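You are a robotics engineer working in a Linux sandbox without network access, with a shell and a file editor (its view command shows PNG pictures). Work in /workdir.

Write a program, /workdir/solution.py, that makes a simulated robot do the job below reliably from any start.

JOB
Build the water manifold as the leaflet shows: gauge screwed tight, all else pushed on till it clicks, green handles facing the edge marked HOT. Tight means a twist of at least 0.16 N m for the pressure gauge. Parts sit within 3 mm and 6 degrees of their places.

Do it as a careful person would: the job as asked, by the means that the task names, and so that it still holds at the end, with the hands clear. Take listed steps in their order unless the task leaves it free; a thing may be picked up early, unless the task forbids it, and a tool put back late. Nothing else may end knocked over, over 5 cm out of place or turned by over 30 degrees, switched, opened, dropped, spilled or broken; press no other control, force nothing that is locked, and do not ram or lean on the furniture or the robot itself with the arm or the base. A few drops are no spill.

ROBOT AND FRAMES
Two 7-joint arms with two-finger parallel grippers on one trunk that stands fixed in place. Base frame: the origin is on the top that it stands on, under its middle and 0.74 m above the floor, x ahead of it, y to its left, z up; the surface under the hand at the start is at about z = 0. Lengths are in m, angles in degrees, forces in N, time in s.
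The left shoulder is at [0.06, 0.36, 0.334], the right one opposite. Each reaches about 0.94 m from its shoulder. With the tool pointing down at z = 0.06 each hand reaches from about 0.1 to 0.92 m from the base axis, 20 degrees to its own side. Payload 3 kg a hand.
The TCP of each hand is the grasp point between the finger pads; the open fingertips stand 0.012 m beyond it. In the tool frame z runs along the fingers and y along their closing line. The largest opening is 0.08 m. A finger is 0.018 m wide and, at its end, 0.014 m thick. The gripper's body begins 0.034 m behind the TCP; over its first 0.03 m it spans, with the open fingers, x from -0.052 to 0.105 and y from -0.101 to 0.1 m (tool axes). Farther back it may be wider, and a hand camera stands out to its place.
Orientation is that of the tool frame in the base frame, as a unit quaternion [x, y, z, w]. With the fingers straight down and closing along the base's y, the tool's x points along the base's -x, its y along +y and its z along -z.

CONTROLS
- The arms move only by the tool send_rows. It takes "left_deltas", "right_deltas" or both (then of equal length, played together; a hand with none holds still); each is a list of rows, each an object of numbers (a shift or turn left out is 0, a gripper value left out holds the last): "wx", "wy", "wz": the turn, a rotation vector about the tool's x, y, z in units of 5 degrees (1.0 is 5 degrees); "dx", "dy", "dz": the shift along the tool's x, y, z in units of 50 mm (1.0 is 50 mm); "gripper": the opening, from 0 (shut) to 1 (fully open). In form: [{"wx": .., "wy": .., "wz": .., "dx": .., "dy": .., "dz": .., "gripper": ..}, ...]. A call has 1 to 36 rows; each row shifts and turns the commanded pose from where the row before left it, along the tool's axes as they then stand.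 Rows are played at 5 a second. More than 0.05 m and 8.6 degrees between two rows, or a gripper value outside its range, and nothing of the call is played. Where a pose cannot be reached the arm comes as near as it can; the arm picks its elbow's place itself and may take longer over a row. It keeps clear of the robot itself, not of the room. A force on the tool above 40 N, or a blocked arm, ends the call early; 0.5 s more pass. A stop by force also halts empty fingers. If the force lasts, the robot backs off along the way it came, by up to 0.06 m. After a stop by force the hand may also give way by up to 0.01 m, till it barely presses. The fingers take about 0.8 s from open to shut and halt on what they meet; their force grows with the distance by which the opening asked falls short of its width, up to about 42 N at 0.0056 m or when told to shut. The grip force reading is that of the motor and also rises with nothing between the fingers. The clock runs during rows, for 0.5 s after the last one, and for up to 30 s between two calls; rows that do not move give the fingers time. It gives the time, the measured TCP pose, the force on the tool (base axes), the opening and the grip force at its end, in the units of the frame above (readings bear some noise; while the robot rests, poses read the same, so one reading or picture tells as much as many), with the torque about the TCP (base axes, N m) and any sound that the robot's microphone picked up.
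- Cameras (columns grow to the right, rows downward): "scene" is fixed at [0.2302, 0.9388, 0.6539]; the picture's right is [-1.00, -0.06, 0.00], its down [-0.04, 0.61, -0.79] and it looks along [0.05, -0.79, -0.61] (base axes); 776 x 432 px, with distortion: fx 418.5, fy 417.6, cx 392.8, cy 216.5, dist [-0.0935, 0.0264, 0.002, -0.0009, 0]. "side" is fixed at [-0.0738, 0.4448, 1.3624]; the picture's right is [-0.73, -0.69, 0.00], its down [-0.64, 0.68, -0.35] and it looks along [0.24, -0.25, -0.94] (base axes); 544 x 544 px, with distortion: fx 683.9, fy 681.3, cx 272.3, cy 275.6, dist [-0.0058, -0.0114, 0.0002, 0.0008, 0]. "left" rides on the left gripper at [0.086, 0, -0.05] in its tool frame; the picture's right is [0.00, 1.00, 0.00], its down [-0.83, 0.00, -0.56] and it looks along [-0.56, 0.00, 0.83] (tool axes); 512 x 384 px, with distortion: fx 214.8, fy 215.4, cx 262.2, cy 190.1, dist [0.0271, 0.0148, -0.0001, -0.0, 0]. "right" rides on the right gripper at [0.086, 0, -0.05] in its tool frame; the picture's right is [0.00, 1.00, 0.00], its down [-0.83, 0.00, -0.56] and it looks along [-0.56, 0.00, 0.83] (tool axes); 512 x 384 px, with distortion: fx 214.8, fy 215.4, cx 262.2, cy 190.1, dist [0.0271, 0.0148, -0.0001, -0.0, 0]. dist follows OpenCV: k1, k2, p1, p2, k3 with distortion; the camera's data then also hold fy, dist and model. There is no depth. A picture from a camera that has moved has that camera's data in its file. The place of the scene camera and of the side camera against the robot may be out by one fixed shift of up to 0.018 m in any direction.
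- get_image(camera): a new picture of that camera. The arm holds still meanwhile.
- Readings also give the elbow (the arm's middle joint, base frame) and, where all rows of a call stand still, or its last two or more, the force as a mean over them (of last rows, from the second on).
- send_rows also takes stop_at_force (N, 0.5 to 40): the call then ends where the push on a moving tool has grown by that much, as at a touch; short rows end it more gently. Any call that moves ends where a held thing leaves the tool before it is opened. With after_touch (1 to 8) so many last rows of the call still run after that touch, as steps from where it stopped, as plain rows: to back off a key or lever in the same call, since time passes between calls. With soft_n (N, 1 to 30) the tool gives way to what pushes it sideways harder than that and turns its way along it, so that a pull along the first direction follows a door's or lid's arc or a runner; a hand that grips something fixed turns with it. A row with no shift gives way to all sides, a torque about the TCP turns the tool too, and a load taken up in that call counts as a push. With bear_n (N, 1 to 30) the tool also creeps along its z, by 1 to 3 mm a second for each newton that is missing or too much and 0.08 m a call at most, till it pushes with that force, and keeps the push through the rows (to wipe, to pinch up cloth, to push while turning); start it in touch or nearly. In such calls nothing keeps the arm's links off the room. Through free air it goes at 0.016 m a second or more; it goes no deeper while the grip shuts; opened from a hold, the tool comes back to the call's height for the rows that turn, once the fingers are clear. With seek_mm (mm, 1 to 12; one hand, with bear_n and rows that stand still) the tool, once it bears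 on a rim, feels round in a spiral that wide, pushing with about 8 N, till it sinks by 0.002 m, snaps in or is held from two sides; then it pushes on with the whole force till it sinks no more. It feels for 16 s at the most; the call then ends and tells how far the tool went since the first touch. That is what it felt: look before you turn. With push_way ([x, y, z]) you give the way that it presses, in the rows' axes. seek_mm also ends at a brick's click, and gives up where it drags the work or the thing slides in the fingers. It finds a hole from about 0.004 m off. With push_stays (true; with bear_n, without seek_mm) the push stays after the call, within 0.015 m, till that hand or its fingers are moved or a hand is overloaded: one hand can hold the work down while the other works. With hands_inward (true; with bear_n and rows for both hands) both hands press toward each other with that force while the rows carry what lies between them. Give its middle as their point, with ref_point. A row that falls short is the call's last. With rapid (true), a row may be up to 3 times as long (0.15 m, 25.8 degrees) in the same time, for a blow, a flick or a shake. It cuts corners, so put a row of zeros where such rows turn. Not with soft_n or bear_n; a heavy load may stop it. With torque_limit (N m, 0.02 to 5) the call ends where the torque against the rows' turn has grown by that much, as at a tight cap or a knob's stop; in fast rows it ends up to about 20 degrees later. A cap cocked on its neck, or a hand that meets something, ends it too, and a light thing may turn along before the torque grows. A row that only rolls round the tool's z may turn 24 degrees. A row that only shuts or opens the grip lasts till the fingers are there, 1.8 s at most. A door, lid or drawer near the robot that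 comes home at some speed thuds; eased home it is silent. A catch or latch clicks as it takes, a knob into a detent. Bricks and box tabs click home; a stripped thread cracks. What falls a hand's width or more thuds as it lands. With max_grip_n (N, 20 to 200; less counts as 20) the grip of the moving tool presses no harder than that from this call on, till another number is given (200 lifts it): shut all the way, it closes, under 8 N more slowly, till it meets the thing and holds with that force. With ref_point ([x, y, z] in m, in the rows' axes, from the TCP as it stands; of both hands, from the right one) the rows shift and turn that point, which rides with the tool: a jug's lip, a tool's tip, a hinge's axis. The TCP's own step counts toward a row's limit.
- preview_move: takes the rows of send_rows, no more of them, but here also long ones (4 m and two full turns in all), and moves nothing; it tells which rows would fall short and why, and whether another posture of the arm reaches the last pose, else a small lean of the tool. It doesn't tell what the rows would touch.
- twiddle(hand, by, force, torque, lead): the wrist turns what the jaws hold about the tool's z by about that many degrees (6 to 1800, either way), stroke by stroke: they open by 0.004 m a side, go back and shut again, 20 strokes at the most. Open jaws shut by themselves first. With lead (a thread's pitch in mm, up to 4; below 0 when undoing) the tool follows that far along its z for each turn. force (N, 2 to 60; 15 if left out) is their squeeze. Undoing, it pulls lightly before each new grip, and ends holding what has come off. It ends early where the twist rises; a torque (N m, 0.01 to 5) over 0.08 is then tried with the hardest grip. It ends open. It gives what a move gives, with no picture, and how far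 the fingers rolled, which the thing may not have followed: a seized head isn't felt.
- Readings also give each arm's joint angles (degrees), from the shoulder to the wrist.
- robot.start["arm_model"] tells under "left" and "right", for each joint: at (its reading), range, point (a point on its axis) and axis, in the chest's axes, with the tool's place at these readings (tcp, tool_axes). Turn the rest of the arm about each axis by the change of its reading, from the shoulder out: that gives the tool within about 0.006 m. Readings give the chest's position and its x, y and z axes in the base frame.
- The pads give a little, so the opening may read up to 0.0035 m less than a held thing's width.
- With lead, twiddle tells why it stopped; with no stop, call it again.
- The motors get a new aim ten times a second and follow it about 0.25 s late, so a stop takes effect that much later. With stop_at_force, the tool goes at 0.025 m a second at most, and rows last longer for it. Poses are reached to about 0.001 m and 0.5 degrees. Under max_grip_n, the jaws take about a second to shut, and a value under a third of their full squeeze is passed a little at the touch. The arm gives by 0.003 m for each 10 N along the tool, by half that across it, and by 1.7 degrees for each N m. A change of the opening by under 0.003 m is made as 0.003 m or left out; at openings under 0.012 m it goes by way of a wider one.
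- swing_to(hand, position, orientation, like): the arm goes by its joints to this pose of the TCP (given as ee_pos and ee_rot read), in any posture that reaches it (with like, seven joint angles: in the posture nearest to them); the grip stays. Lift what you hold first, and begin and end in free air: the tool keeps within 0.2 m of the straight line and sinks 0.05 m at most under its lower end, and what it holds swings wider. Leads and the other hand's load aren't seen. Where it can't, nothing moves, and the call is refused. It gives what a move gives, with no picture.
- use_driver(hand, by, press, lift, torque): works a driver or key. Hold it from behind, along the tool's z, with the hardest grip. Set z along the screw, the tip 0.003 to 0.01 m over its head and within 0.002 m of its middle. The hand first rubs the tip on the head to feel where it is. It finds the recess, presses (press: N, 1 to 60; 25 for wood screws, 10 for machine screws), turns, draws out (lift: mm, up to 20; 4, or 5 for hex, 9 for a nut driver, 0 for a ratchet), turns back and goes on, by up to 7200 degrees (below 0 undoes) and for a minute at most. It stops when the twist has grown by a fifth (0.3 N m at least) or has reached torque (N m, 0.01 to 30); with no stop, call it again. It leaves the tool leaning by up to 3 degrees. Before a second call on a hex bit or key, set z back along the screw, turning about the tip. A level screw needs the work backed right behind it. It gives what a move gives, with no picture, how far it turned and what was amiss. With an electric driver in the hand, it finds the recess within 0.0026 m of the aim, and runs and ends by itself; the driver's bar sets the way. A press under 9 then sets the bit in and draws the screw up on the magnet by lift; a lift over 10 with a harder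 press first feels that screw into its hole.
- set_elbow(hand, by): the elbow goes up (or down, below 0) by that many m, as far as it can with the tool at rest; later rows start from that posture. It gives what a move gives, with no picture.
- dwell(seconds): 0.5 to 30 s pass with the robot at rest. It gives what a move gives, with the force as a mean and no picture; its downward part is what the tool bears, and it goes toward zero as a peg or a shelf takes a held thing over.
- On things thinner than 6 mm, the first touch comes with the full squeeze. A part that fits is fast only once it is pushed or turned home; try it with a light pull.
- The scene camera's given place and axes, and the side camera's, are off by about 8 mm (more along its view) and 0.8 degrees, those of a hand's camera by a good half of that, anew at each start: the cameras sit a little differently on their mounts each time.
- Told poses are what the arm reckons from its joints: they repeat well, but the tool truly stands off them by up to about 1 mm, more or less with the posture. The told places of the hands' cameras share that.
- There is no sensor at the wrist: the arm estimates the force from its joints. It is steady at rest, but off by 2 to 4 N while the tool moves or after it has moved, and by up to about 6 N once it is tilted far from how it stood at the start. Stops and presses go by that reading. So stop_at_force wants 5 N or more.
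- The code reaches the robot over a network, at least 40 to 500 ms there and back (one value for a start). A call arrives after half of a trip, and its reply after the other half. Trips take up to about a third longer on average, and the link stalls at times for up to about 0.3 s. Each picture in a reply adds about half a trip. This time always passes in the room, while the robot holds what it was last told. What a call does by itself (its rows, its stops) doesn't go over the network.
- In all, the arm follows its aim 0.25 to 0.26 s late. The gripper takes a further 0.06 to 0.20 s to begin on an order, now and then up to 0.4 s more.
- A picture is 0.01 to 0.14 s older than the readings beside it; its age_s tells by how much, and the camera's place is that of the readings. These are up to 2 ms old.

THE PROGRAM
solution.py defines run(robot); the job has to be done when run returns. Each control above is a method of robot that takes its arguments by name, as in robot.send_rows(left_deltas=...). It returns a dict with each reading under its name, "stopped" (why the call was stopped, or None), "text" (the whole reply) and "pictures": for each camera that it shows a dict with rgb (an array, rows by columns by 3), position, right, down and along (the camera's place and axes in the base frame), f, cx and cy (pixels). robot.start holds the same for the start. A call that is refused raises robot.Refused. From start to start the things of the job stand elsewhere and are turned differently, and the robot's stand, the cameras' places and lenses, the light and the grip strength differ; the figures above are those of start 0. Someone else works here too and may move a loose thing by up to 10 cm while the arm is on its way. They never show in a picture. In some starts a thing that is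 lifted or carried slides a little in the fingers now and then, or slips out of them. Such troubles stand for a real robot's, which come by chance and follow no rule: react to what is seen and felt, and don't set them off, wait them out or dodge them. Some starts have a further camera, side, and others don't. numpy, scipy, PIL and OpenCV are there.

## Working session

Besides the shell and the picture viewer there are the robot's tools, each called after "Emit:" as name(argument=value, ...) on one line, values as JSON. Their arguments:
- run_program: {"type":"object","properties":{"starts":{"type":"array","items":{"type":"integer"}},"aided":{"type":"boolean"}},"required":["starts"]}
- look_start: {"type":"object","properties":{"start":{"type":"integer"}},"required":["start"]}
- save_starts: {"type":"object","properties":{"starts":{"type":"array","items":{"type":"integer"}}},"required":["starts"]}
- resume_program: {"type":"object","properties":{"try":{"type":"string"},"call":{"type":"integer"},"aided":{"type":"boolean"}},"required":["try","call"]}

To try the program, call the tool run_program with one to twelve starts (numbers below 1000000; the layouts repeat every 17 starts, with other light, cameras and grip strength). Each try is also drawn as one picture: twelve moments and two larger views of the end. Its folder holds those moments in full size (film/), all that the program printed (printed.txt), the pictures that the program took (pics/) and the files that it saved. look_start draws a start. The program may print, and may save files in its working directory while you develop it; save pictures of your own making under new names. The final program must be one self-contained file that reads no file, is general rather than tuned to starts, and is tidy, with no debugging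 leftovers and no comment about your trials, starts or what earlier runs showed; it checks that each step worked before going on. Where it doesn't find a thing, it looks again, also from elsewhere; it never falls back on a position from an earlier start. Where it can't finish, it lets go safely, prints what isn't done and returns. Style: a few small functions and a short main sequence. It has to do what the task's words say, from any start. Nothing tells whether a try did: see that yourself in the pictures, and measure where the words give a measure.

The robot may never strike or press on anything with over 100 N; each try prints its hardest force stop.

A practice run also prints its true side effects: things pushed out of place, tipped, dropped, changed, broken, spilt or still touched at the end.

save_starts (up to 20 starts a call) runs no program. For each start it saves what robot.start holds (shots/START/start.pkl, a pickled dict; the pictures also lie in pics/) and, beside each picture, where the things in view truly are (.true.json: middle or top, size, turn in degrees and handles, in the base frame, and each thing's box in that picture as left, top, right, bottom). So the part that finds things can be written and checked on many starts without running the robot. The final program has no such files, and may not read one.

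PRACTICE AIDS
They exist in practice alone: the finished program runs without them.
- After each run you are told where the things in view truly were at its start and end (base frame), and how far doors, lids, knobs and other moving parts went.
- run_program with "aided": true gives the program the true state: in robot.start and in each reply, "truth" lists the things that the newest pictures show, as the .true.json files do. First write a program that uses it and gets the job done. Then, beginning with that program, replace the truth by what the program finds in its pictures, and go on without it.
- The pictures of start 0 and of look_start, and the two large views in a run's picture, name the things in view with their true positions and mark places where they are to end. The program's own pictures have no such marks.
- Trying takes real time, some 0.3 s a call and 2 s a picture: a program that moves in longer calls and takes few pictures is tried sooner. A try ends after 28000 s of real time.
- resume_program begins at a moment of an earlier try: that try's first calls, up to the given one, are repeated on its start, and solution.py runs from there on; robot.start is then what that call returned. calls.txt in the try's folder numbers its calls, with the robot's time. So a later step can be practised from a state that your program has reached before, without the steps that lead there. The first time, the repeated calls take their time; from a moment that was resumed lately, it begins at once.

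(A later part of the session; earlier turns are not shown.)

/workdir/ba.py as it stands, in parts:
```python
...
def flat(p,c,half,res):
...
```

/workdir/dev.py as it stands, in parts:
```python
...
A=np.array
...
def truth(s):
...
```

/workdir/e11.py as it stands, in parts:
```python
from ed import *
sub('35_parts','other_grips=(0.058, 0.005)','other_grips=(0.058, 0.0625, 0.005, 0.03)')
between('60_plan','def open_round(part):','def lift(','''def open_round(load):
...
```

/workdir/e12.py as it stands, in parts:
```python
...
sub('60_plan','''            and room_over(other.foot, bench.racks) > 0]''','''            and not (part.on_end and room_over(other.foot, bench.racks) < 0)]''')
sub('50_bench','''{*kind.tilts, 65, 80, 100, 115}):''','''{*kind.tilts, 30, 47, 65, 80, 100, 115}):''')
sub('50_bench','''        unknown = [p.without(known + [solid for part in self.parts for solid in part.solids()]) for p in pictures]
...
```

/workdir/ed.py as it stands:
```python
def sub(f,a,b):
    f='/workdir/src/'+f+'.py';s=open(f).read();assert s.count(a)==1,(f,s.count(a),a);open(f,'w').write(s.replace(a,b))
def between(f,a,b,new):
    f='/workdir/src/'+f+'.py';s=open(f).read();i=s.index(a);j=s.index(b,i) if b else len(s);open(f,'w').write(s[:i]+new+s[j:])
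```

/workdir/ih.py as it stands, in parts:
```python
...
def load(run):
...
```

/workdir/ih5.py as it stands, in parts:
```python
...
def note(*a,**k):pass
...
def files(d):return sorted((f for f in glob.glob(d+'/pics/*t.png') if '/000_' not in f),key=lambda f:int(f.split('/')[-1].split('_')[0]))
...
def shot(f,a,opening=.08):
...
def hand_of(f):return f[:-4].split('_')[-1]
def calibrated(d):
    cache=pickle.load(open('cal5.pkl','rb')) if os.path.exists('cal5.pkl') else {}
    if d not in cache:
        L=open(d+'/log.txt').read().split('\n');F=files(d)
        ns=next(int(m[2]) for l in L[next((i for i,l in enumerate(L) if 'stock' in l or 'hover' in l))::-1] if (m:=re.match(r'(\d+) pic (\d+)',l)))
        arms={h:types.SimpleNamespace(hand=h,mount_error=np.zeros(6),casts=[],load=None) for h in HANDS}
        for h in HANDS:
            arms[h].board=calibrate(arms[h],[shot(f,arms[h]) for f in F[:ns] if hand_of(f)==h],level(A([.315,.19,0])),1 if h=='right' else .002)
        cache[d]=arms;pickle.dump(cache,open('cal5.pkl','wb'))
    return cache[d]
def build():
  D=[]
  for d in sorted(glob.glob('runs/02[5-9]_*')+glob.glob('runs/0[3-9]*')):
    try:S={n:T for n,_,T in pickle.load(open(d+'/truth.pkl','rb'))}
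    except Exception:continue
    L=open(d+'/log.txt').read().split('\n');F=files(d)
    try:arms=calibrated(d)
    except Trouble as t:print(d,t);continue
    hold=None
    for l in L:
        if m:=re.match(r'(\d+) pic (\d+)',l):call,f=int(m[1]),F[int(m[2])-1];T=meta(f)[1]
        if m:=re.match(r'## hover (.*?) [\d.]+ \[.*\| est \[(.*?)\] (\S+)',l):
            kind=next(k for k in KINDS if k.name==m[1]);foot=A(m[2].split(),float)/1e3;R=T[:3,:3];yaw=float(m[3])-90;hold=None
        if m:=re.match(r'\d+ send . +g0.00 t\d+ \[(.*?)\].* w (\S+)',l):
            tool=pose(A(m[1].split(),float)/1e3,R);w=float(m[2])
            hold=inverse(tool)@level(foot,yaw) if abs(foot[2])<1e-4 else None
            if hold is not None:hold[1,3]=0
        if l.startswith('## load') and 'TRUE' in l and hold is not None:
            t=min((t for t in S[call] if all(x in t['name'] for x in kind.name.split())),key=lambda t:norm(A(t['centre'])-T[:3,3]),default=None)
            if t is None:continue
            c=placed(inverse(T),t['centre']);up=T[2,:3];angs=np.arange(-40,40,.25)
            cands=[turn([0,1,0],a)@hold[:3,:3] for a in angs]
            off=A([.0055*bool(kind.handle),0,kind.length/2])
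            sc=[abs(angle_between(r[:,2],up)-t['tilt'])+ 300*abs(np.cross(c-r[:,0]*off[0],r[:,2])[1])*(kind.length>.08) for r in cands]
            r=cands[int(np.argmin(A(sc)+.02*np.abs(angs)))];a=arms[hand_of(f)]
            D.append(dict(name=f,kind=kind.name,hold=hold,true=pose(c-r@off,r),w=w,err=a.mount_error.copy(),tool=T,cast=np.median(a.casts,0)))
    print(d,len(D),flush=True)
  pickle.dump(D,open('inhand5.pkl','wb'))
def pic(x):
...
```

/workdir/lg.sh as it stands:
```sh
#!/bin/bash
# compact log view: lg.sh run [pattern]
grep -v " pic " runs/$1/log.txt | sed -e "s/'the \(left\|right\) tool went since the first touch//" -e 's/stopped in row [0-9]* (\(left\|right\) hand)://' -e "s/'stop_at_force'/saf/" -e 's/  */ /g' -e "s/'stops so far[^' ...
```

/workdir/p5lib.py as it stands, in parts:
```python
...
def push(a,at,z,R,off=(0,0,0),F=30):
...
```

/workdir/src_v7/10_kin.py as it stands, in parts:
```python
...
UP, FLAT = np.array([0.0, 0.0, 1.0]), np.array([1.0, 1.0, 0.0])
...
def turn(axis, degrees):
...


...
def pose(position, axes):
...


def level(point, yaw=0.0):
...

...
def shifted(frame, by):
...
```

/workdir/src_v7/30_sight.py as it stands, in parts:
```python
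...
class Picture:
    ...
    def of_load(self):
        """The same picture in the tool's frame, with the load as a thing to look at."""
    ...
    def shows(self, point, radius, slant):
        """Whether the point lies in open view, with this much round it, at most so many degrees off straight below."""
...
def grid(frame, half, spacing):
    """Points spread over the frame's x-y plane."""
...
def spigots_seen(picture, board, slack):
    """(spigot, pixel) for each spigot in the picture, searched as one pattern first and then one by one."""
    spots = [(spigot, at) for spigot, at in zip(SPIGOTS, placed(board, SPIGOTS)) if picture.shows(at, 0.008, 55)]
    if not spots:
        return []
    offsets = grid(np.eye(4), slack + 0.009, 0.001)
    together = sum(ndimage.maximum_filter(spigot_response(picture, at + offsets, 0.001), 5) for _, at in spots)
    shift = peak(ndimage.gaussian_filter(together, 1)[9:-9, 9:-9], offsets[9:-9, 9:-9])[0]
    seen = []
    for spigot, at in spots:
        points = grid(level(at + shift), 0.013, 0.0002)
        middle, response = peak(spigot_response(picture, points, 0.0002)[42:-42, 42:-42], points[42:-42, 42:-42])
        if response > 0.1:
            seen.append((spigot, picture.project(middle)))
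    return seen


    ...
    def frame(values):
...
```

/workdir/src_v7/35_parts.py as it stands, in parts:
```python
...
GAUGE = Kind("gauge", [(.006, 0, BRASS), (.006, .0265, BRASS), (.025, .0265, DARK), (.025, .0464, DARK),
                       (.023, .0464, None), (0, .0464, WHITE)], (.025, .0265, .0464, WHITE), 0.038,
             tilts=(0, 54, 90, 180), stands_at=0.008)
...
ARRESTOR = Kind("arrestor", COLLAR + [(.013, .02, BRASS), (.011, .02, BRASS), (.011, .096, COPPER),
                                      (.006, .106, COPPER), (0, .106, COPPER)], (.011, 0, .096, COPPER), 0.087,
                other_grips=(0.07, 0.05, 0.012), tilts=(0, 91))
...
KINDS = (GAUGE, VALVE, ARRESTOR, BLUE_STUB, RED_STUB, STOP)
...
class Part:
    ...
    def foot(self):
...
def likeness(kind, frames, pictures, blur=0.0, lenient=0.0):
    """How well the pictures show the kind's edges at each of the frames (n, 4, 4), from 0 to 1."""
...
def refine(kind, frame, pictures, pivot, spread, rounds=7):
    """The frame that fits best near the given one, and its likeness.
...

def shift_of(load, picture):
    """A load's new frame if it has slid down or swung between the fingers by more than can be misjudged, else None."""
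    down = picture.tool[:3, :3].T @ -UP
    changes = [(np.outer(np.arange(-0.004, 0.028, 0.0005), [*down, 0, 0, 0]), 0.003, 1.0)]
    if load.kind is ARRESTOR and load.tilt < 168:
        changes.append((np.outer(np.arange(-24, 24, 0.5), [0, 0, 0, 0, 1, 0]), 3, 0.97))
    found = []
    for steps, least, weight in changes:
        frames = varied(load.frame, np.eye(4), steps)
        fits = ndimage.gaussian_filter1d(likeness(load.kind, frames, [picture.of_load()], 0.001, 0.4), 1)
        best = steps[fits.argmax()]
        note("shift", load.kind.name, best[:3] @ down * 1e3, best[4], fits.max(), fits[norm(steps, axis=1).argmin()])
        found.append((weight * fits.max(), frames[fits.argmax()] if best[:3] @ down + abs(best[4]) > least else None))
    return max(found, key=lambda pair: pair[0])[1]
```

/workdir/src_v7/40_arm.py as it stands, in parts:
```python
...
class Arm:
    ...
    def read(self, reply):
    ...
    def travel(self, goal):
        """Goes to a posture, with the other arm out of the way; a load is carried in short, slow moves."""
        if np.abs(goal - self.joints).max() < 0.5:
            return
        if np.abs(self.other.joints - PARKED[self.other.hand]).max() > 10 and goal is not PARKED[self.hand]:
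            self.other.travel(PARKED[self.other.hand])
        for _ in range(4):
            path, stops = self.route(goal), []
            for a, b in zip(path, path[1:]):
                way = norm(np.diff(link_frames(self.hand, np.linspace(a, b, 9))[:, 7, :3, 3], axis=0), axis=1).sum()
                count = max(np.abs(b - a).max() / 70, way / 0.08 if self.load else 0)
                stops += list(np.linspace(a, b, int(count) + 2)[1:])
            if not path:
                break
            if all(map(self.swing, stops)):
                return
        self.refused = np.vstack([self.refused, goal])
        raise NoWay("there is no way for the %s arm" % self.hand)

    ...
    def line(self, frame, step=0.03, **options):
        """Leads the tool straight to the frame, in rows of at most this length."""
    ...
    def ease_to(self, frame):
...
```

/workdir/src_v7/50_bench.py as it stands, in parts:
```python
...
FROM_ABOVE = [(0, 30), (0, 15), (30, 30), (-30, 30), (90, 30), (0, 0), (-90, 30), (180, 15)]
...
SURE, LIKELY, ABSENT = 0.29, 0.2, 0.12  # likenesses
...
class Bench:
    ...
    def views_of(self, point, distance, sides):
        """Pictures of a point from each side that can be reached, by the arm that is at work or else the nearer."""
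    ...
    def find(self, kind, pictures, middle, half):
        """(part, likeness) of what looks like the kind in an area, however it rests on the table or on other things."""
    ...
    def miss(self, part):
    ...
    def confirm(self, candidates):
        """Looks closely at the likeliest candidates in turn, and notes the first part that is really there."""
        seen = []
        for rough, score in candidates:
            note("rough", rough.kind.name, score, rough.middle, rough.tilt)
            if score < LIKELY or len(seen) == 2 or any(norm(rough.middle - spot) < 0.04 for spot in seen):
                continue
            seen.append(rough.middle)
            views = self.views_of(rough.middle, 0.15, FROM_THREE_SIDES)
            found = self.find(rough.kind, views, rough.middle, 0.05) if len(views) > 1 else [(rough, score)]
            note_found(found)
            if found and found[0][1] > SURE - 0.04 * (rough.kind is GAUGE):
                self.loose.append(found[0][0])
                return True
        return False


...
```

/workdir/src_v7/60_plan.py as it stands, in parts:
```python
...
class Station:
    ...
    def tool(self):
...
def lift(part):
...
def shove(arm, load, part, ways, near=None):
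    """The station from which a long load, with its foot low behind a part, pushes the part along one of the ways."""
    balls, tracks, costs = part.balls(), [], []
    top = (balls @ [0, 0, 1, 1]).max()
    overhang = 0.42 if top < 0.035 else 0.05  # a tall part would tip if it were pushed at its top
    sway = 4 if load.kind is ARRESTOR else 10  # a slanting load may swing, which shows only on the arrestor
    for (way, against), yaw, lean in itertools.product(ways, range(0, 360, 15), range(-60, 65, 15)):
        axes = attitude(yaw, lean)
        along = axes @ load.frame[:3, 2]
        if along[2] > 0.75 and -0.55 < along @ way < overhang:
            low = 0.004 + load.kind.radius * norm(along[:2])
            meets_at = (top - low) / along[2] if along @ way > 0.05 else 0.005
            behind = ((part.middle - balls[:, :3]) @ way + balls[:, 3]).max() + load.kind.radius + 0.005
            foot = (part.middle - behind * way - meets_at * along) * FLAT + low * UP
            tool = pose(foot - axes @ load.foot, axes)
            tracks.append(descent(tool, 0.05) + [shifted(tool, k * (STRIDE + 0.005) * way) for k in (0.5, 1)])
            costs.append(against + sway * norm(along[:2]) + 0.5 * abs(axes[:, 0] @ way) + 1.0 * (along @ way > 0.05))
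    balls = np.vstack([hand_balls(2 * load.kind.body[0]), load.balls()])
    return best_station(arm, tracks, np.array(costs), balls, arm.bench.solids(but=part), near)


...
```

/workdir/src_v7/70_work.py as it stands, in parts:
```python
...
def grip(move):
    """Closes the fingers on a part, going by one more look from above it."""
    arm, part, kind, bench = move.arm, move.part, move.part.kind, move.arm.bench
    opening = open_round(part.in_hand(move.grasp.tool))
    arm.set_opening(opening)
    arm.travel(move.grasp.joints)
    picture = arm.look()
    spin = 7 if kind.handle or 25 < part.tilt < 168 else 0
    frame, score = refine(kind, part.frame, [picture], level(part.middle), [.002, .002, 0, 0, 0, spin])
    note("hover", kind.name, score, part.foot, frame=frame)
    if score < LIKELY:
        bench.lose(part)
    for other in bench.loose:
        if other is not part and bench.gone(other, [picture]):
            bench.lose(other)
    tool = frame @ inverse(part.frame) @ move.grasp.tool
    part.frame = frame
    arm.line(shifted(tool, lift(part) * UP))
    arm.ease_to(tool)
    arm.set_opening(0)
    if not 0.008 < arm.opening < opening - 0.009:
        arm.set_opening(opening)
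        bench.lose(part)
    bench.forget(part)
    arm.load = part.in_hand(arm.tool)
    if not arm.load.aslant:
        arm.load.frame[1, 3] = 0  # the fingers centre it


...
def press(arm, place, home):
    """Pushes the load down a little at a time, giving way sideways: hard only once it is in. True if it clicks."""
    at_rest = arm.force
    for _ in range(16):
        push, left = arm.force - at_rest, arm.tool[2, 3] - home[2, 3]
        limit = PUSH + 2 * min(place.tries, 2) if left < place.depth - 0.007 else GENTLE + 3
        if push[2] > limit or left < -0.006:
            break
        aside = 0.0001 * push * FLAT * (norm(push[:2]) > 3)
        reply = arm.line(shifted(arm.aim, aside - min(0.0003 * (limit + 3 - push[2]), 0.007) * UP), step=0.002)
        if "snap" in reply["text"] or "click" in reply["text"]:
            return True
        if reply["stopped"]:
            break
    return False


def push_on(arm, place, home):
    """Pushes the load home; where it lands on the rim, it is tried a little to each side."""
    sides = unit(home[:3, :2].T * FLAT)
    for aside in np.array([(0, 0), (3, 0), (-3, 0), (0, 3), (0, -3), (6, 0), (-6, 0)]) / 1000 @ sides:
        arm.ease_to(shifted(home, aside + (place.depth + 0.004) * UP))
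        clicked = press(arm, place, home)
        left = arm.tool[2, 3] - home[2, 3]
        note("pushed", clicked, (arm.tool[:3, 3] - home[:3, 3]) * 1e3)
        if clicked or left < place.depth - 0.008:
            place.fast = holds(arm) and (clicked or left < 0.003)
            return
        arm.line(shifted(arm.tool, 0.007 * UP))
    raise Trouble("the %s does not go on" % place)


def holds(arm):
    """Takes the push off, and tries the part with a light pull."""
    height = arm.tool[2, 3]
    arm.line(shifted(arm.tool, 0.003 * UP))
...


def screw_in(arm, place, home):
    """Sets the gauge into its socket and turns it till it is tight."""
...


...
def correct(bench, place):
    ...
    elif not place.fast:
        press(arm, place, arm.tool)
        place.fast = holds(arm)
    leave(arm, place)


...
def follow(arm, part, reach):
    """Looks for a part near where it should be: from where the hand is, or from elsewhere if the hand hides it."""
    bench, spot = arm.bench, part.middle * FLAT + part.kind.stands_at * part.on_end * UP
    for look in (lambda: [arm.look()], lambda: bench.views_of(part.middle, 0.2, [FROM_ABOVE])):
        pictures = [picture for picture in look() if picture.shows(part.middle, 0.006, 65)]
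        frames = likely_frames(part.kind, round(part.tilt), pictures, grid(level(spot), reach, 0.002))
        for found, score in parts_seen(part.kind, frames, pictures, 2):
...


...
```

```bash
cd /workdir && cat > e1.py <<'EOF'
from ed import *
sub('40_arm','count = max(np.abs(b - a).max() / 70, way / 0.08 if self.load else 0)','count = max(np.abs(b - a).max() / 70, way / (0.08 if self.load else 0.25))')
sub('40_arm','"""Goes to a posture, with the other arm out of the way; a load is carried in short, slow moves."""','"""Goes to a posture in short moves, with the other arm out of the way; shorter and slower ones with a load."""')
sub('30_sight','if response > 0.1:','if response > 0.06:')
sub('50_bench','if found and found[0][1] > SURE - 0.04 * (rough.kind is GAUGE):','if found and found[0][1] > (SURE + LIKELY) / 2:')
between('35_parts','def shift_of(',None,'''def shift_of(load, picture):
    """A load's new frame if it has slid down or swung between the fingers by more than can be misjudged, else None."""
    down, along = picture.tool[:3, :3].T @ -UP, load.frame[:3, 2]
    way = np.sign(along @ down) * along if abs(along @ down) > 0.7 else down
    swings = np.arange(-30, 31, 1.5) if load.kind is ARRESTOR and load.tilt < 168 else [0.0]
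    slide, swing = np.meshgrid(np.arange(-0.0035, 0.028, 0.001), swings)
    frames = np.array([pose(np.zeros(3), turn([0, 1, 0], degrees)) @ shifted(load.frame, length * way)
                       for length, degrees in zip(slide.flat, swing.flat)])
    fits = likeness(load.kind, frames, [picture.of_load()], 0.001, 0.4).reshape(slide.shape)
    best = (ndimage.gaussian_filter(fits, 0.7) - 0.8 * np.abs(slide) - np.abs(swing) / 1500).argmax()
    note("shift", load.kind.name, slide.flat[best] * 1e3, swing.flat[best], fits.flat[best])
    return frames[best] if slide.flat[best] > 0.003 or abs(swing.flat[best]) > 3 else None
''')
sub('60_plan',"sway = 4 if load.kind is ARRESTOR else 10  # a slanting load may swing, which shows only on the arrestor","sway = 12 if load.kind is ARRESTOR else 4  # a slanting arrestor is heavy enough to swing in the fingers")
sub('70_work','min(0.0003 * (limit + 3 - push[2]), 0.007)','min(0.00023 * (limit + 3 - push[2]), 0.007)')
EOF
python e1.py
cat > ih8.py <<'EOF'
from ih5 import *
D=pickle.load(open('inhand5.pkl','rb'))
old={};exec(open('src_v7/35_parts.py').read().split('def shift_of')[1].join(['def shift_of_old','']),globals())
st=collections.defaultdict(list)
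for x in D:
    h,t=x['hold'],x['true'];k=next(k for k in KINDS if k.name==x['kind']);p=pic(x)
    e0=norm(h[:3,3]-t[:3,3])*1e3;o=[]
    for f in (shift_of_old,shift_of):
        t0=time.time();F=f(Part(k,h),p);o.append((F is not None,norm((h if F is None else F)[:3,3]-t[:3,3])*1e3,time.time()-t0))
    st[k.name,e0>4].append([o[0][1],o[1][1],o[0][0],o[1][0],o[1][2]])
    if max(o[0][1],o[1][1])>5:print(x['name'][5:-4].replace('/pics',''),k.name,'moved %.1f old %d %.1f new %d %.1f'%(e0,*o[0][:2],*o[1][:2]))
for k,v in sorted(st.items()):print(k,len(v),A(v).mean(0).round(2),A(v).max(0).round(1)[:2])
EOF
python ih8.py
```

```text
025_start14/472_right valve moved 2.4 old 1 4.8 new 1 5.3
025_start14/548_right arrestor moved 10.7 old 1 4.9 new 1 5.3
025_start14/550_right arrestor moved 10.2 old 1 5.1 new 1 5.1
025_start15/318_left arrestor moved 12.4 old 1 21.7 new 1 4.4
025_start15/324_left arrestor moved 13.8 old 1 1.9 new 1 6.5
025_start15/639_left arrestor moved 2.6 old 1 6.5 new 0 2.6
025_start15/664_left arrestor moved 2.1 old 1 6.4 new 0 2.1
026_start11/173_left red stub moved 9.7 old 1 12.6 new 1 12.9
026_start11/176_left red stub moved 9.2 old 1 12.0 new 1 12.4
026_start12/174_left red stub moved 4.9 old 1 7.1 new 1 7.1
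026_start12/177_left red stub moved 4.9 old 1 6.4 new 1 6.8
026_start16/482_left valve moved 2.5 old 1 4.8 new 1 5.2
026_start16/484_left valve moved 2.9 old 1 5.2 new 1 5.2
026_start5/247_left arrestor moved 40.8 old 1 5.2 new 1 3.3
026_start5/249_left arrestor moved 43.7 old 1 8.4 new 1 2.1
026_start5/258_left arrestor moved 45.3 old 1 9.6 new 1 1.5
026_start5/275_left arrestor moved 47.2 old 1 11.8 new 1 5.8
026_start5/298_left arrestor moved 47.9 old 1 12.3 new 1 8.2
026_start5/300_left arrestor moved 48.0 old 1 12.3 new 1 7.9
026_start7/369_right valve moved 5.5 old 0 5.5 new 0 5.5
026_start8/163_left red stub moved 8.4 old 1 22.2 new 0 8.4
026_start8/444_left arrestor moved 5.0 old 1 1.4 new 1 8.3
027_start7/351_right valve moved 3.2 old 1 5.4 new 1 5.0
028_start42/240_left end stop moved 6.3 old 1 17.6 new 1 17.1
028_start42/242_left end stop moved 6.7 old 1 16.4 new 1 16.4
028_start42/523_left valve moved 13.3 old 1 7.0 new 1 7.5
028_start42/531_left valve moved 13.0 old 1 7.6 new 1 7.6
028_start42/708_left valve moved 6.3 old 0 6.3 new 0 6.3
028_start48/825_right valve moved 2.5 old 1 4.9 new 1 5.3
028_start48/851_right valve moved 3.3 old 1 6.0 new 1 5.6
028_start48/883_right arrestor moved 1.7 old 1 5.0 new 1 5.5
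028_start48/885_right arrestor moved 2.1 old 1 4.9 new 1 5.4
028_start49/176_right arrestor moved 7.9 old 1 24.0 new 1 3.4
028_start49/306_right arrestor moved 9.6 old 1 24.4 new 1 4.1
028_start49/342_right arrestor moved 16.4 old 1 3.6 new 1 5.7
028_start49/754_right valve moved 2.3 old 1 5.6 new 1 5.1
028_start49/756_right valve moved 2.3 old 1 5.7 new 1 5.2
('arrestor', np.False_) 72 [1.93 1.79 0.11 0.06 0.33] [6.5 5.5]
('arrestor', np.True_) 40 [4.7  3.51 0.92 0.92 0.33] [24.4  8.3]
('blue stub', np.False_) 47 [1.27 1.27 0.   0.   0.01] [3.1 3.1]
('blue stub', np.True_) 2 [1.2  0.8  1.   1.   0.01] [1.4 0.9]
('end stop', np.False_) 42 [1.01 0.94 0.05 0.   0.01] [3.6 3.6]
('end stop', np.True_) 4 [9.83 9.69 1.   1.   0.01] [17.6 17.1]
('red stub', np.False_) 74 [1.36 1.36 0.03 0.03 0.01] [4.5 4.5]
('red stub', np.True_) 12 [6.21 5.18 0.92 0.83 0.01] [22.2 12.9]
('valve', np.False_) 122 [2.16 2.08 0.28 0.21 0.01] [6.  5.6]
('valve', np.True_) 4 [6.63 6.74 0.5  0.5  0.01] [7.6 7.6]
```

```bash
cd /workdir && ls runs | tail -12 && cat > t27.py <<'EOF'
import pickle,sys,numpy as np
for d in sys.argv[1:]:
    S=pickle.load(open(f'runs/{d}/truth.pkl','rb'));last={}
    for n,_,T in S:
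        for t in T:last[t['name']]=(n,t)
    print(d)
    print('  ',' | '.join('%s %s t%s'%(k[-10:],(np.array(t['centre'])*1e3).round(1).tolist(),t.get('tilt')) for k,(n,t) in sorted(last.items()) if 'stub' in k or 'valve' in k or 'arr' in k))
EOF
python t27.py 028_start42 028_start44 028_start46 028_start48 028_start49 028_start51; ./lg.sh 028_start44 . 170 | tail -42
```

```text
026_start7
026_start8
027_start11
027_start5
027_start6
027_start7
028_start42
028_start44
028_start46
028_start48
028_start49
028_start51
028_start42
    pipe stub [364.0, 277.0, 150.0] t0 | r arrestor [363.0, 335.0, 113.0] t0 | dled valve [357.0, 277.0, 90.0] t0 |  pipe stub [268.0, 277.0, 150.0] t1
028_start44
    pipe stub [363.0, 277.0, 150.0] t0 | r arrestor [363.0, 335.0, 113.0] t0 | dled valve [357.0, 161.0, 90.0] t0 |  pipe stub [268.0, 277.0, 150.0] t1
028_start46
    pipe stub [364.0, 277.0, 150.0] t1 | r arrestor [363.0, 335.0, 113.0] t0 | dled valve [358.0, 277.0, 90.0] t1 |  pipe stub [268.0, 276.0, 150.0] t1
028_start48
    pipe stub [365.0, 277.0, 150.0] t2 | r arrestor [363.0, 335.0, 113.0] t0 | dled valve [358.0, 161.0, 90.0] t1 |  pipe stub [267.0, 277.0, 150.0] t0
028_start49
    pipe stub [366.0, 276.0, 151.0] t2 | r arrestor [267.0, 335.0, 113.0] t0 | dled valve [358.0, 277.0, 91.0] t2 |  pipe stub [268.0, 277.0, 150.0] t1
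028_start51
    pipe stub [364.0, 277.0, 150.0] t1 | r arrestor [363.0, 335.0, 113.0] t0 | dled valve [358.0, 277.0, 90.0] t1 |  pipe stub [268.0, 277.0, 150.0] t0
731 send l t1567 [267. 277.4 184.9] F [ 0.9 1.4 -11. ] w 0.0152 35.0 
732 send l g0.40 t1568 [267. 277.3 184.9] F [-0.5 1.6 -0.6] w 0.0322 0.0 
733 send l {saf: 24} t1571 [267.8 277.6 237.2] F [-1.3 0.5 -0.4] w 0.0322 0.1 
734 send l g0.40 t1572 [267.9 277.6 237.1] F [-1.3 0.4 -0.4] w 0.0322 0.0 
## hover red stub 0.321 [0.284 0.531 0. ] | est [283.2 530.4 0. ] 90.0 true ipe stub [285. 530. 50.] -90.0 0
738 send l t1577 [283.2 530.7 140.2] F [-0.5 -1.9 -0.7] w 0.0322 0.0 
739 send l {saf: 12} t1580 [282.9 530.4 85.7] F [-1.6 0.5 -1.8] w 0.0322 0.2 
740 send l g0.00 t1582 [282.9 530.3 85.7] F [-1.7 0.5 -1.9] w 0.0152 35.2 
741 send l {saf: 12} t1584 [283.1 530.7 139.9] F [-1.6 2.3 -2.7] w 0.0152 35.2 
## fit left red stub on hot port 4
## shift red stub -1.0 -0.0 0.35 0.334
## load red stub TRUE [ 1. -0.6 -0. ] tilt 0
751 send l {saf: 12} t1597 [266.2 162.2 209.4] F [-2.4 -0.2 -0.3] w 0.0152 35.2 
752 send l t1598 [266.1 162.3 204.3] F [-3. 0.9 -0.3] w 0.0152 34.8 
753 send l t1599 [266.5 162.3 198.9] F [-1.4 1.4 -0.8] w 0.0152 35.0 
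754 send l t1600 [266.3 162.3 193.1] F [-0.9 -1.2 0.1] w 0.0152 35.1 
755 send l t1602 [266.5 162. 187.1] F [-3.1 1. 1. ] w 0.0152 35.4 
756 send l t1604 [266.8 161.5 185.8] F [-4.8 1.3 19.8] w 0.0152 34.4 ['heard: snap']
## pushed True [ 0.684 -0.553 -0.9 ]
757 send l t1604 [266.5 161.6 185.9] F [ 1.2 -1.7 -10. ] w 0.0152 35.4 
758 send l g0.40 t1606 [266.5 161.5 185.9] F [-0.5 -0.9 0.3] w 0.0322 0.0 
759 send l {saf: 24} t1609 [266.8 162. 238. ] F [-1.9 -0.4 -2.3] w 0.0322 0.0 
760 send l g0.40 t1610 [266.7 162. 237.9] F [-1.9 -0.3 -2.3] w 0.0322 0.0 
## hover red stub 0.374 [0.229 0.581 0. ] | est [228.3 580.4 0. ] 90.0 true ipe stub [230. 580. 50.] -90.0 0
764 send l t1615 [228.5 580.3 140.4] F [-1.3 0. 0.3] w 0.0322 0.1 
765 send l {saf: 12} t1618 [228.2 580. 85.1] F [ 0.5 3.2 -1.6] w 0.0322 0.0 
766 send l g0.00 t1619 [228.1 580.2 85. ] F [ 0.6 3.4 -1.4] w 0.0152 34.7 
767 send l {saf: 12} t1622 [228.1 580.3 140. ] F [-0.3 -0.8 0.7] w 0.0152 34.7 
## fit left red stub on hot port 5
## shift red stub -1.0 -0.0 0.406 0.394
## load red stub TRUE [ 1.1 -0.6 0.1] tilt 0
781 send l {saf: 12} t1640 [266.3 104.1 209.4] F [-3.5 -0.9 -0.8] w 0.0152 34.9 
782 send l t1641 [266.2 104.2 203.5] F [-0.6 -0.7 0.1] w 0.0152 35.0 
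783 send l t1642 [266.5 104.1 198.2] F [-2. 0.2 0.4] w 0.0152 34.8 
784 send l t1644 [265.6 103.7 193.1] F [-1.1 1.4 -1.1] w 0.0152 34.6 
785 send l t1645 [266.1 104.2 186.5] F [-3.1 3.1 1.6] w 0.0152 35.0 
786 send l t1646 [266.8 103.7 185.1] F [-6. 1.2 18.5] w 0.0152 34.8 ['heard: snap']
## pushed True [ 0.502 -0.416 -0.9 ]
787 send l t1647 [265.9 104. 185.4] F [-0.7 -2. -9.5] w 0.0152 35.3 
788 send l g0.40 t1649 [265.8 104.1 185.3] F [-3.4 -0.9 0.1] w 0.0322 0.1 
789 send l {saf: 24} t1652 [266. 104.4 237.2] F [-2.4 1.9 -2.5] w 0.0322 0.1 
cpu 640
```

```bash
cd /workdir && cat > t27.py <<'EOF'
import pickle,sys,numpy as np
for d in sys.argv[1:]:
    S=pickle.load(open(f'runs/{d}/truth.pkl','rb'));H={}
    for n,_,T in S:
        for t in T:
            c=np.array(t['centre'])*1e3
            for bar,x in (('c',363),('h',267)):
                for k in range(1,7):
                    y=190+58*(3.5-k)
                    for w,z,dx in (('valve',90,-5.5),('stub',150,0),('arrestor',113,0)):
                        if w in t['name'] and abs(c[0]-x-dx)<8 and abs(c[1]-y)<8 and abs(c[2]-z)<2.5:
                            e=(round(c[0]-x-dx,1),round(c[1]-y),round(c[2]-z),t.get('tilt'))+((round(t['yaw']+90),) if w=='valve' else ())
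                            L=H.setdefault((bar,k,w),[])
                            if not L or L[-1][1]!=e:L.append((n,e))
    print(d)
    for k,L in sorted(H.items()):print('  ',*k,' '.join('%d:%s'%(n,','.join('%g'%v for v in e)) for n,e in L))
EOF
python t27.py 028_start49 028_start48 028_start46; grep -n "pushed" runs/028_start49/log.txt | tail -8;  ./lg.sh 028_start49 . 170 | grep -A12 "fit .* blue stub"
```

```text
028_start49
   c 1 arrestor 816:1,0,2,1 817:2,0,1,2 818:0,0,0,0
   c 2 stub 872:2,0,2,1 873:3,-1,0,2 874:3,-1,1,2
   c 2 valve 625:0.5,0,0,1,0 626:0.5,0,0,1,-1 870:0.5,0,0,2,-1 874:0.5,0,1,2,-1
   c 3 stub 900:1,0,2,0 901:2,0,0,2 902:2,0,0,1 903:2,0,0,2
   c 3 valve 654:0.5,1,0,1,-2 898:0.5,0,0,1,-2 903:0.5,0,0,2,-2
   c 4 stub 929:2,0,2,0 930:2,0,0,1 931:1,0,0,1 932:2,0,0,1
   c 4 valve 682:0.5,1,0,2,0 683:0.5,0,1,2,0 927:0.5,0,1,1,0 928:0.5,0,1,2,0 930:0.5,0,0,1,0
   h 1 arrestor 848:0,0,0,0
   h 2 stub 953:1,0,2,0 954:2,0,0,1 955:1,0,0,1
   h 2 valve 711:0.5,0,0,1,2 712:-0.5,0,0,1,2 951:0.5,0,0,1,2
   h 4 stub 979:1,0,2,0 980:1,0,0,1
   h 4 valve 737:0.5,1,0,1,-7 749:-0.5,0,0,1,-7 750:0.5,0,0,1,-1
   h 5 stub 1009:1,0,2,0 1010:1,-1,0,1 1011:1,0,0,1 1012:1,0,0,0
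   h 5 valve 773:0.5,0,0,1,1 1011:-0.5,0,0,0,1
028_start48
   c 1 arrestor 833:0,0,1,0 835:0,0,0,0
   c 2 stub 890:2,0,2,0 891:2,0,0,2
   c 2 valve 639:0.5,1,0,2,-3 890:0.5,0,1,2,-3 891:0.5,0,0,1,-3 893:0.5,0,0,2,-3
   c 3 stub 918:1,0,2,0 919:2,0,0,1
   c 3 valve 706:0.5,0,1,2,-1 915:0.5,0,1,1,-1 916:0.5,0,0,1,-1
   c 4 stub 947:1,0,2,0 948:2,0,0,1 949:1,0,0,1
   c 4 valve 664:0.5,1,1,2,-2 665:0.5,0,0,1,-2
   h 1 arrestor 863:1,0,1,0 864:1,1,1,1 865:0,0,0,0
   h 2 stub 971:0,1,2,0 972:1,0,0,1 974:0,0,0,0
   h 2 valve 737:0.5,1,0,1,-3 738:0.5,0,0,1,-3 748:-0.5,1,0,1,-3 749:-0.5,1,0,1,-2 969:-0.5,0,0,1,-2 972:0.5,0,0,1,-2 973:-0.5,0,0,1,-2 974:-0.5,0,0,0,-2
   h 4 stub 997:1,0,2,0 998:1,-1,0,1 999:1,0,0,1
   h 4 valve 775:0.5,0,0,1,1
   h 5 stub 1027:1,1,2,0 1028:2,0,0,1
   h 5 valve 801:0.5,0,0,2,3 1025:0.5,0,1,2,3 1027:0.5,0,0,2,3 1028:0.5,0,0,1,3
028_start46
   c 1 arrestor 409:0,-1,1,0 410:1,0,0,1 411:0,0,0,0
   c 2 stub 464:1,-1,2,0 465:2,-1,0,1 466:1,0,0,1
   c 2 valve 232:0.5,0,0,1,-1
   c 3 stub 492:1,-1,2,0 493:2,-1,0,2 494:2,-1,0,1
   c 3 valve 291:0.5,0,1,2,-1 493:0.5,0,0,1,-1
   c 4 stub 526:0,-1,2,0 527:0,-1,0,1 528:0,-1,0,0
   c 4 valve 259:0.5,0,0,1,-2 260:-0.5,0,0,1,-2 267:-0.5,-1,1,3,0 518:0.5,-1,1,2,0 519:0.5,-1,0,2,0 520:0.5,0,0,2,0 523:0.5,0,0,1,0 524:-0.5,0,0,1,0 527:-0.5,0,0,0,0
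   h 1 arrestor 438:0,0,1,0 439:0,0,0,1 440:0,0,0,0
   h 2 stub 552:1,-1,2,0 553:2,-1,0,1 554:1,-1,0,1
   h 2 valve 346:0.5,0,0,2,1 347:0.5,0,0,1,1 550:0.5,0,0,2,1 551:0.5,0,0,1,1
   h 4 stub 578:1,0,2,0 579:2,-1,0,1 580:1,-1,0,1
   h 4 valve 377:-0.5,0,0,1,0 575:-0.5,0,0,0,0 576:0.5,0,0,1,0
   h 5 stub 608:2,-1,2,0 609:2,-1,0,2 610:2,-1,0,1
   h 5 valve 317:0.5,0,1,3,-1 318:0.5,0,1,2,-1 609:0.5,0,0,2,-1 610:0.5,0,0,1,-1
600:## pushed True [-0.715 -0.083 -2.618]
622:## pushed True [-0.057 -0.73  -3.438]
643:## pushed True [ 2.767 -0.822 -0.7  ]
664:## pushed True [ 2.075 -0.933 -0.5  ]
685:## pushed True [ 1.65 -0.49 -0.6 ]
706:## pushed True [ 1.347 -0.958 -0.9  ]
727:## pushed True [ 0.943 -0.682 -0.398]
748:## pushed True [ 0.438 -0.695 -0.9  ]
## fit left blue stub on cold port 2
## shift blue stub -1.5 -0.0 0.351 0.326
## load blue stub TRUE [ 0.1 -0.4 -0.3] tilt 0
868 send l {saf: 12} t1902 [364.3 277.5 208.9] F [-0.1 -0.7 0.9] w 0.0153 29.8 
869 send l t1903 [364.7 277.3 203.6] F [-0.1 0.1 -0.3] w 0.0153 30.2 
870 send l t1904 [364.6 277.6 197.9] F [-0.7 0.8 -0.7] w 0.0153 30.1 
871 send l t1906 [364.3 277.5 190.9] F [ 0. -0.3 1.1] w 0.0153 30.1 
872 send l t1908 [365.1 277.3 186.8] F [-0.9 1.8 9.8] w 0.0153 30.7 
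873 send l t1909 [367.1 276.5 185.4] F [-3. 1.6 25.3] w 0.0151 29.9 ['heard: snap']
## pushed True [ 2.767 -0.822 -0.7 ]
874 send l t1910 [367. 276.6 185.4] F [ 0.3 1.1 -6.8] w 0.0151 30.0 
875 send l g0.40 t1912 [367.4 276.5 185.4] F [ 1. -0.4 1.3] w 0.0321 0.1 
876 send l {saf: 24} t1914 [368. 276.5 236.9] F [ 0. -1.1 -1.3] w 0.0321 0.1 
--
## fit left blue stub on cold port 3
## shift blue stub -1.0 -0.0 0.413 0.385
## load blue stub TRUE [0.5 0.3 0.4] tilt 0
896 send l {saf: 12} t1944 [364.3 219.6 208.6] F [0. 0.4 1. ] w 0.0153 30.1 
897 send l t1945 [364.4 219.5 203.3] F [0.1 1. 1.4] w 0.0153 29.6 
898 send l t1947 [364. 219.7 197.9] F [0.2 0. 0.7] w 0.0153 29.5 
899 send l t1948 [364.3 219.5 192.3] F [-0.2 1.9 -0.5] w 0.0153 29.8 
900 send l t1950 [364.3 219.5 186.3] F [-0.3 2.3 5. ] w 0.0151 30.4 
901 send l t1951 [365.9 218.7 185.1] F [-3.1 2.4 20.8] w 0.0151 30.0 ['heard: snap']
## pushed True [ 2.075 -0.933 -0.5 ]
902 send l t1952 [365.5 218.9 185.1] F [ 2. 0.9 -6.9] w 0.0151 29.9 
903 send l g0.40 t1954 [366.1 218.8 185.1] F [0.7 0.6 1.7] w 0.0321 0.0 
904 send l {saf: 24} t1957 [366.5 218.7 237.3] F [-1.4 1.3 0.4] w 0.0321 0.1 
--
## fit left blue stub on cold port 4
## shift blue stub -1.5 -0.0 0.362 0.303
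## load blue stub TRUE [ 0.4 -0.1 -0.1] tilt 0
925 send l {saf: 12} t1988 [364.2 161.4 209.4] F [-0.3 0.1 -0.2] w 0.0151 29.8 
926 send l t1990 [363.8 161.6 203.5] F [0.6 1.2 0.4] w 0.0151 30.0 
927 send l t1991 [364.1 161.8 197.7] F [0.5 0.4 0.5] w 0.0151 29.5 
928 send l t1993 [364.3 161.4 191.5] F [-0.7 -0.9 0.6] w 0.0151 30.1 
929 send l t1994 [364.2 161.2 186.3] F [-2.1 2.2 6.4] w 0.0151 31.0 
930 send l t1996 [365.3 160.9 185.1] F [-4.3 2.3 23.7] w 0.0153 29.8 ['heard: snap']
## pushed True [ 1.65 -0.49 -0.6 ]
931 send l t1997 [364.7 161. 185. ] F [ 1. -0.4 -9.5] w 0.0151 30.0 
932 send l g0.40 t1998 [365.2 160.8 185.1] F [-0.5 0.9 0.6] w 0.0321 0.1 
933 send l {saf: 24} t2001 [365.8 161. 237.5] F [-0.3 1.5 0.8] w 0.0321 0.0 
```

```bash
cd /workdir && for r in 027_start5 027_start6 027_start7 027_start11 028_start42 028_start44 028_start46 028_start48 028_start49 028_start51; do echo $r; grep -B3 "followed" runs/$r/log.txt | grep -E "followed| pic " | cut -c1-150; done
```

```text
027_start5
151 pic 26 left
## followed [0.166 0.428 0.   ] 0.554 | est [163.  427.7   0. ] 90.0 true end stop [163. 428.  15.] -97.0 0
175 pic 29 left
## followed [0.184 0.406 0.   ] 0.54 | est [181.5 405.    0. ] 90.0 true end stop [181. 405.  15.] -102.0 0
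188 pic 31 left
## followed [0.181 0.435 0.   ] 0.544 | est [179.6 434.7   0. ] 90.0 true end stop [180. 435.  15.] -99.0 0
195 pic 33 left
## followed [0.18  0.465 0.   ] 0.548 | est [178.4 464.6   0. ] 90.0 true end stop [179. 465.  15.] -98.0 0
213 pic 35 left
## followed [ 0.3   -0.195  0.   ] 0.424 | est [ 297.9 -194.9    0. ] 90.0 true arrestor [ 300. -195.   53.] -100.0 0
027_start6
164 pic 29 left
168 pic 30 left
## followed [0.236 0.45  0.   ] 0.424 | est [237.  450.9   0. ] 90.0 true end stop [238. 452.  15.] -115.0 0
180 pic 32 left
## followed [0.339 0.58  0.   ] 0.413 | est [340.1 579.9   0. ] 90.0 true ipe stub [341. 580.  50.] -80.0 0
027_start7
144 pic 27 left
148 pic 28 left
## followed [0.23  0.439 0.   ] 0.358 | est [228.8 433.4   0. ] 90.0 true end stop [229. 433.  15.] -135.0 0
160 pic 30 left
## followed [0.339 0.581 0.   ] 0.369 | est [339.6 581.8   0. ] 90.0 true ipe stub [340. 581.  50.] -80.0 0
027_start11
150 pic 27 left
154 pic 28 left
## followed [0.222 0.441 0.   ] 0.454 | est [223.9 441.    0. ] 90.0 true end stop [224. 441.  15.] -90.0 0
165 pic 30 left
## followed [0.34 0.58 0.  ] 0.378 | est [341.1 579.7   0. ] 90.0 true ipe stub [341. 580.  50.] -100.0 0
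028_start42
170 pic 28 left
173 pic 29 left
## followed [0.24  0.455 0.   ] 0.324 | est [236.8 458.    0. ] 90.0 true end stop [242. 452.  15.] -100.0 0
185 pic 31 left
## followed [0.339 0.581 0.   ] 0.371 | est [340.3 580.7   0. ] 90.0 true ipe stub [341. 580.  50.] -100.0 0
276 pic 44 right
## followed [0.145 0.217 0.   ] 0.572 | est [147.1 215.7   0. ] 90.0 true end stop [148. 214.  15.] -2.0 0
292 pic 46 right
## followed [ 0.3   -0.194  0.   ] 0.47 | est [ 298.2 -195.1    0. ] 90.0 true arrestor [ 300. -196.   53.] -99.0 0
591 pic 92 left
## followed [ 0.501 -0.083  0.   ] 0.339 | est [489.6 -79.1   0. ] 8.0 true ed valve [484. -81.  30.] -80.0 0
614 pic 94 left
## followed [0.339 0.581 0.   ] 0.312 | est [339.1 581.1   0. ] 90.0 true ipe stub [341. 581.  50.] -110.0 0
028_start44
154 pic 33 left
158 pic 34 left
## followed [0.167 0.469 0.   ] 0.338 | est [192.6 482.    0. ] 90.0 true end stop [193. 482.  15.] -86.0 0
179 pic 36 left
## followed [ 0.3   -0.193  0.   ] 0.427 | est [ 297.9 -194.4    0. ] 90.0 true arrestor [ 299. -195.   53.] -99.0 0
285 pic 49 right
## followed [ 0.3   -0.193  0.   ] 0.451 | est [ 298.2 -192.9    0. ] 90.0 true arrestor [ 299. -194.   53.] -101.0 0
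028_start46
150 pic 26 left
154 pic 27 left
## followed [0.239 0.457 0.   ] 0.412 | est [241. 456.   0.] 90.0 true end stop [240. 457.  15.] -83.0 0
165 pic 29 left
## followed [0.341 0.58  0.   ] 0.374 | est [342.2 579.8   0. ] 90.0 true ipe stub [341. 580.  50.] -80.0 0
028_start48
389 pic 101 left
394 pic 102 left
## followed [0.176 0.463 0.   ] 0.329 | est [174.1 468.2   0. ] 90.0 true end stop [177. 463.  15.] -65.0 0
425 pic 105 left
## followed [ 0.486 -0.23   0.   ] 0.312 | est [ 485.6 -229.3    0. ] 90.0 true arrestor [ 485. -231.   53.] -59.0 0
684 pic 151 left
## followed [ 0.196 -0.09   0.   ] 0.429 | est [196.2 -90.1  -0. ] -89.1 true ed valve [190. -90.  30.] -92.0 0
028_start49
173 pic 29 right
## followed [ 0.301 -0.195  0.   ] 0.201 | est [ 297.4 -199.1    0. ] 90.0 true arrestor [ 287. -208.   58.] -77.0 24
175 pic 30 right
## followed [ 0.301 -0.195  0.   ] 0.237 | est [ 299.3 -199.2    0. ] 90.0 true arrestor [ 287. -208.   58.] -77.0 24
245 pic 40 right
## followed [ 0.234 -0.196  0.   ] 0.35 | est [ 234.4 -196.1    0. ] 90.0 true arrestor [ 234. -194.   53.] -93.0 0
276 pic 44 right
282 pic 45 right
## followed [0.185 0.375 0.   ] 0.518 | est [173.7 365.7   0. ] 90.0 true end stop [174. 366.  15.] -90.0 0
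311 pic 49 right
## followed [ 0.234 -0.196  0.   ] 0.176 | est [ 229.6 -195.6    0. ] 90.0 true arrestor [ 221. -197.   60.] -169.0 19
313 pic 50 right
## followed [ 0.234 -0.196  0.   ] 0.324 | est [ 233.1 -195.8    0. ] 90.0 true arrestor [ 221. -197.   60.] -169.0 19
382 pic 61 left
## followed [0.181 0.395 0.   ] 0.456 | est [180.9 394.6   0. ] 90.0 true end stop [180. 394.  15.] -88.0 0
392 pic 63 left
398 pic 64 left
## followed [0.196 0.421 0.   ] 0.365 | est [195.9 420.3   0. ] 90.0 true end stop [196. 420.  15.] -89.0 0
409 pic 66 left
## followed [0.341 0.58  0.   ] 0.335 | est [341.2 580.7   0. ] 90.0 true ipe stub [341. 581.  50.] -100.0 0
472 pic 76 left
477 pic 77 left
## followed [0.233 0.428 0.015] 0.486 | est [215.6 439.4  13.5] 249.9 true end stop [231. 434.  14.] -110.0 90
487 pic 79 left
491 pic 80 left
## followed [0.246 0.439 0.013] 0.502 | est [242.  436.5  16.8] 267.0 true end stop [259. 434.  13.] 84.0 90
500 pic 82 left
504 pic 83 left
## followed [0.263 0.458 0.017] 0.507 | est [259.8 463.7  19.2] 250.0 true end stop [275. 458.  13.] 65.0 90
513 pic 85 left
517 pic 86 left
## followed [0.289 0.456 0.019] 0.502 | est [286.1 455.1  17.7] 249.6 true end stop [302. 450.  13.] 71.0 90
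528 pic 88 left
## followed [0.34  0.581 0.   ] 0.38 | est [341.5 581.4   0. ] 90.0 true ipe stub [341. 581.  50.] -89.0 0
028_start51
151 pic 26 left
## followed [0.159 0.483 0.   ] 0.559 | est [156.1 481.4   0. ] 90.0 true end stop [157. 482.  15.] -110.0 0
171 pic 28 left
## followed [ 0.3   -0.194  0.   ] 0.441 | est [ 300.2 -193.5    0. ] 90.0 true arrestor [ 301. -194.   53.] -98.0 0
```

```bash
cd /workdir && cat > e2.py <<'EOF'
from ed import *
sub('35_parts','def shift_of(','''def spotted(part, picture):
    """The part's frame and likeness in a close picture; it may have been shifted or turned a little on the table."""
    shifts = grid(np.eye(4), 0.009, 0.0015).reshape(-1, 3)
    fits = likeness(part.kind, np.array([shifted(part.frame, by) for by in shifts]), [picture], 0.001, 0.2)
    by = shifts[(fits - 4 * norm(shifts, axis=1)).argmax()]
    spin = 7 if part.kind.handle or 25 < part.tilt < 168 else 0
    return refine(part.kind, shifted(part.frame, by), [picture], level(part.middle + by), [.002, .002, 0, 0, 0, spin])


def shift_of(''')
sub('70_work','''    spin = 7 if kind.handle or 25 < part.tilt < 168 else 0
    frame, score = refine(kind, part.frame, [picture], level(part.middle), [.002, .002, 0, 0, 0, spin])
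''','''    frame, score = spotted(part, picture)
''')
sub('70_work','''    part.frame = frame
    arm.line(shifted(tool, lift(part) * UP))
    arm.ease_to(tool)
''','''    part.frame = frame
    for hole in bench.holes:
        if part.on_end and norm(hole.foot - part.foot) < 0.006:
            hole.frame = frame
    arm.line(shifted(tool, lift(part) * UP))
    try:
        arm.ease_to(tool)
    except Trouble:
        if part in bench.loose:
            bench.miss(part)
        raise
''')
sub('70_work','''        arm.ease_to(shifted(home, aside + (place.depth + 0.004) * UP))
        clicked = press(arm, place, home)''','''        above = shifted(home, aside + (place.depth + 0.004) * UP)
        arm.ease_to(above)
        clicked = press(arm, place, home)''')
sub('70_work','place.fast = holds(arm) and (clicked','place.fast = holds(arm, above) and (clicked')
between('70_work','def holds(arm)','def screw_in','''def holds(arm, above):
    """Takes the push off, and tries the part with a light pull toward the frame above it, which also sets it straight."""
    height = arm.tool[2, 3]
    arm.line(shifted(above, (height + 0.003 - above[2, 3]) * UP))
    return arm.tool[2, 3] - height < 0.0012


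''')
sub('70_work','''        press(arm, place, arm.tool)
        place.fast = holds(arm)''','''        start = arm.tool
        press(arm, place, start)
        place.fast = holds(arm, start)''')
sub('70_work','''    for look in (lambda: [arm.look()], lambda: bench.views_of(part.middle, 0.2, [FROM_ABOVE])):
        pictures = [picture for picture in look() if picture.shows(part.middle, 0.006, 65)]
''','''    looks = [lambda: [arm.look()]] * (not part.kind.handle) + [lambda: bench.views_of(part.middle, 0.2, [FROM_ABOVE])]
    for look in looks:
        pictures = [picture for picture in look() if picture.shows(part.middle, part.kind.radius + 0.004, 65)]
''')
sub('70_work','from where the hand is, or from elsewhere if the hand hides it.','from where the hand is, or from above if some of it may be hidden.')
EOF
python e2.py
cat > hv.py <<'EOF'
from ih5 import *
rng=np.random.default_rng(0);st=collections.defaultdict(list)
for d in sorted(glob.glob('runs/027_*')+glob.glob('runs/028_*')):
    L=open(d+'/log.txt').read().split('\n');F=files(d);arms=calibrated(d);op={}
    for l in L:
        if m:=re.match(r'(\d+) pic (\d+)',l):f=F[int(m[2])-1]
        if m:=re.match(r'\d+ send (.) .* w (\S+)',l):op[m[1]]=float(m[2])
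        if m:=re.match(r'## hover (.*?) ([\d.]+) \[(.*?)\] \| est \[(.*?)\] (\S+)',l):
            kind=next(k for k in KINDS if k.name==m[1]);foot=A(m[4].split(),float)/1e3;f0=A(m[3].split(),float);yaw=float(m[5])-90
            if abs(foot[2]-kind.stands_at)>1e-4:continue
            h=hand_of(f);p=shot(f,arms[h],op[h[0]])
            o=[]
            for r in (0,.007):
                a=rng.uniform(0,6.3);part=Part(kind,level(f0*FLAT+foot[2]*UP+r*A([np.cos(a),np.sin(a),0]),yaw))
                fr,s=spotted(part,p);fo,so=refine(kind,part.frame,[p],level(part.middle),[.002,.002,0,0,0,7*bool(kind.handle)])
                o+=[norm(fr[:3,3]-foot)*1e3,norm(fo[:3,3]-foot)*1e3]
                if o[-2]>2:print(d,f[-13:],kind.name,r,m[2],'new %.1f s %.2f old %.1f s %.2f'%(o[-2],s,o[-1],so),(fr[:3,3]*1e3).round(1),l[l.find('true'):])
            st[kind.name].append(o)
for k,v in st.items():print(k,len(v),A(v).mean(0).round(2),(A(v)>2).sum(0))
EOF
python hv.py
```

```text
runs/028_start42 /222_left.png end stop 0 0.253 new 7.2 s 0.33 old 0.1 s 0.25 [240.5 452.8   0. ] true end stop [242. 452.  15.] -100.0 0
runs/028_start42 /222_left.png end stop 0.007 0.253 new 7.2 s 0.33 old 4.0 s 0.16 [240.5 452.8   0. ] true end stop [242. 452.  15.] -100.0 0
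runs/028_start48 /168_left.png end stop 0.007 0.0 new 7.2 s 0.00 old 7.2 s 0.00 [259.2 448.1   0. ] 0
runs/028_start49 369_right.png arrestor 0.007 0.175 new 2.9 s 0.17 old 3.0 s 0.16 [ 224.8 -202.3    0. ] true arrestor [ 220. -195.   59.] -164.0 20
gauge 11 [0.06 0.06 0.06 0.5 ] [0 0 0 0]
end stop 35 [0.27 0.07 0.47 1.52] [ 1  0  2 11]
red stub 39 [0.07 0.07 0.07 0.6 ] [0 0 0 6]
valve 64 [0.07 0.07 0.07 0.13] [0 0 0 0]
arrestor 29 [0.08 0.08 0.18 0.54] [0 0 1 3]
blue stub 30 [0.07 0.07 0.11 0.6 ] [0 0 0 5]
```

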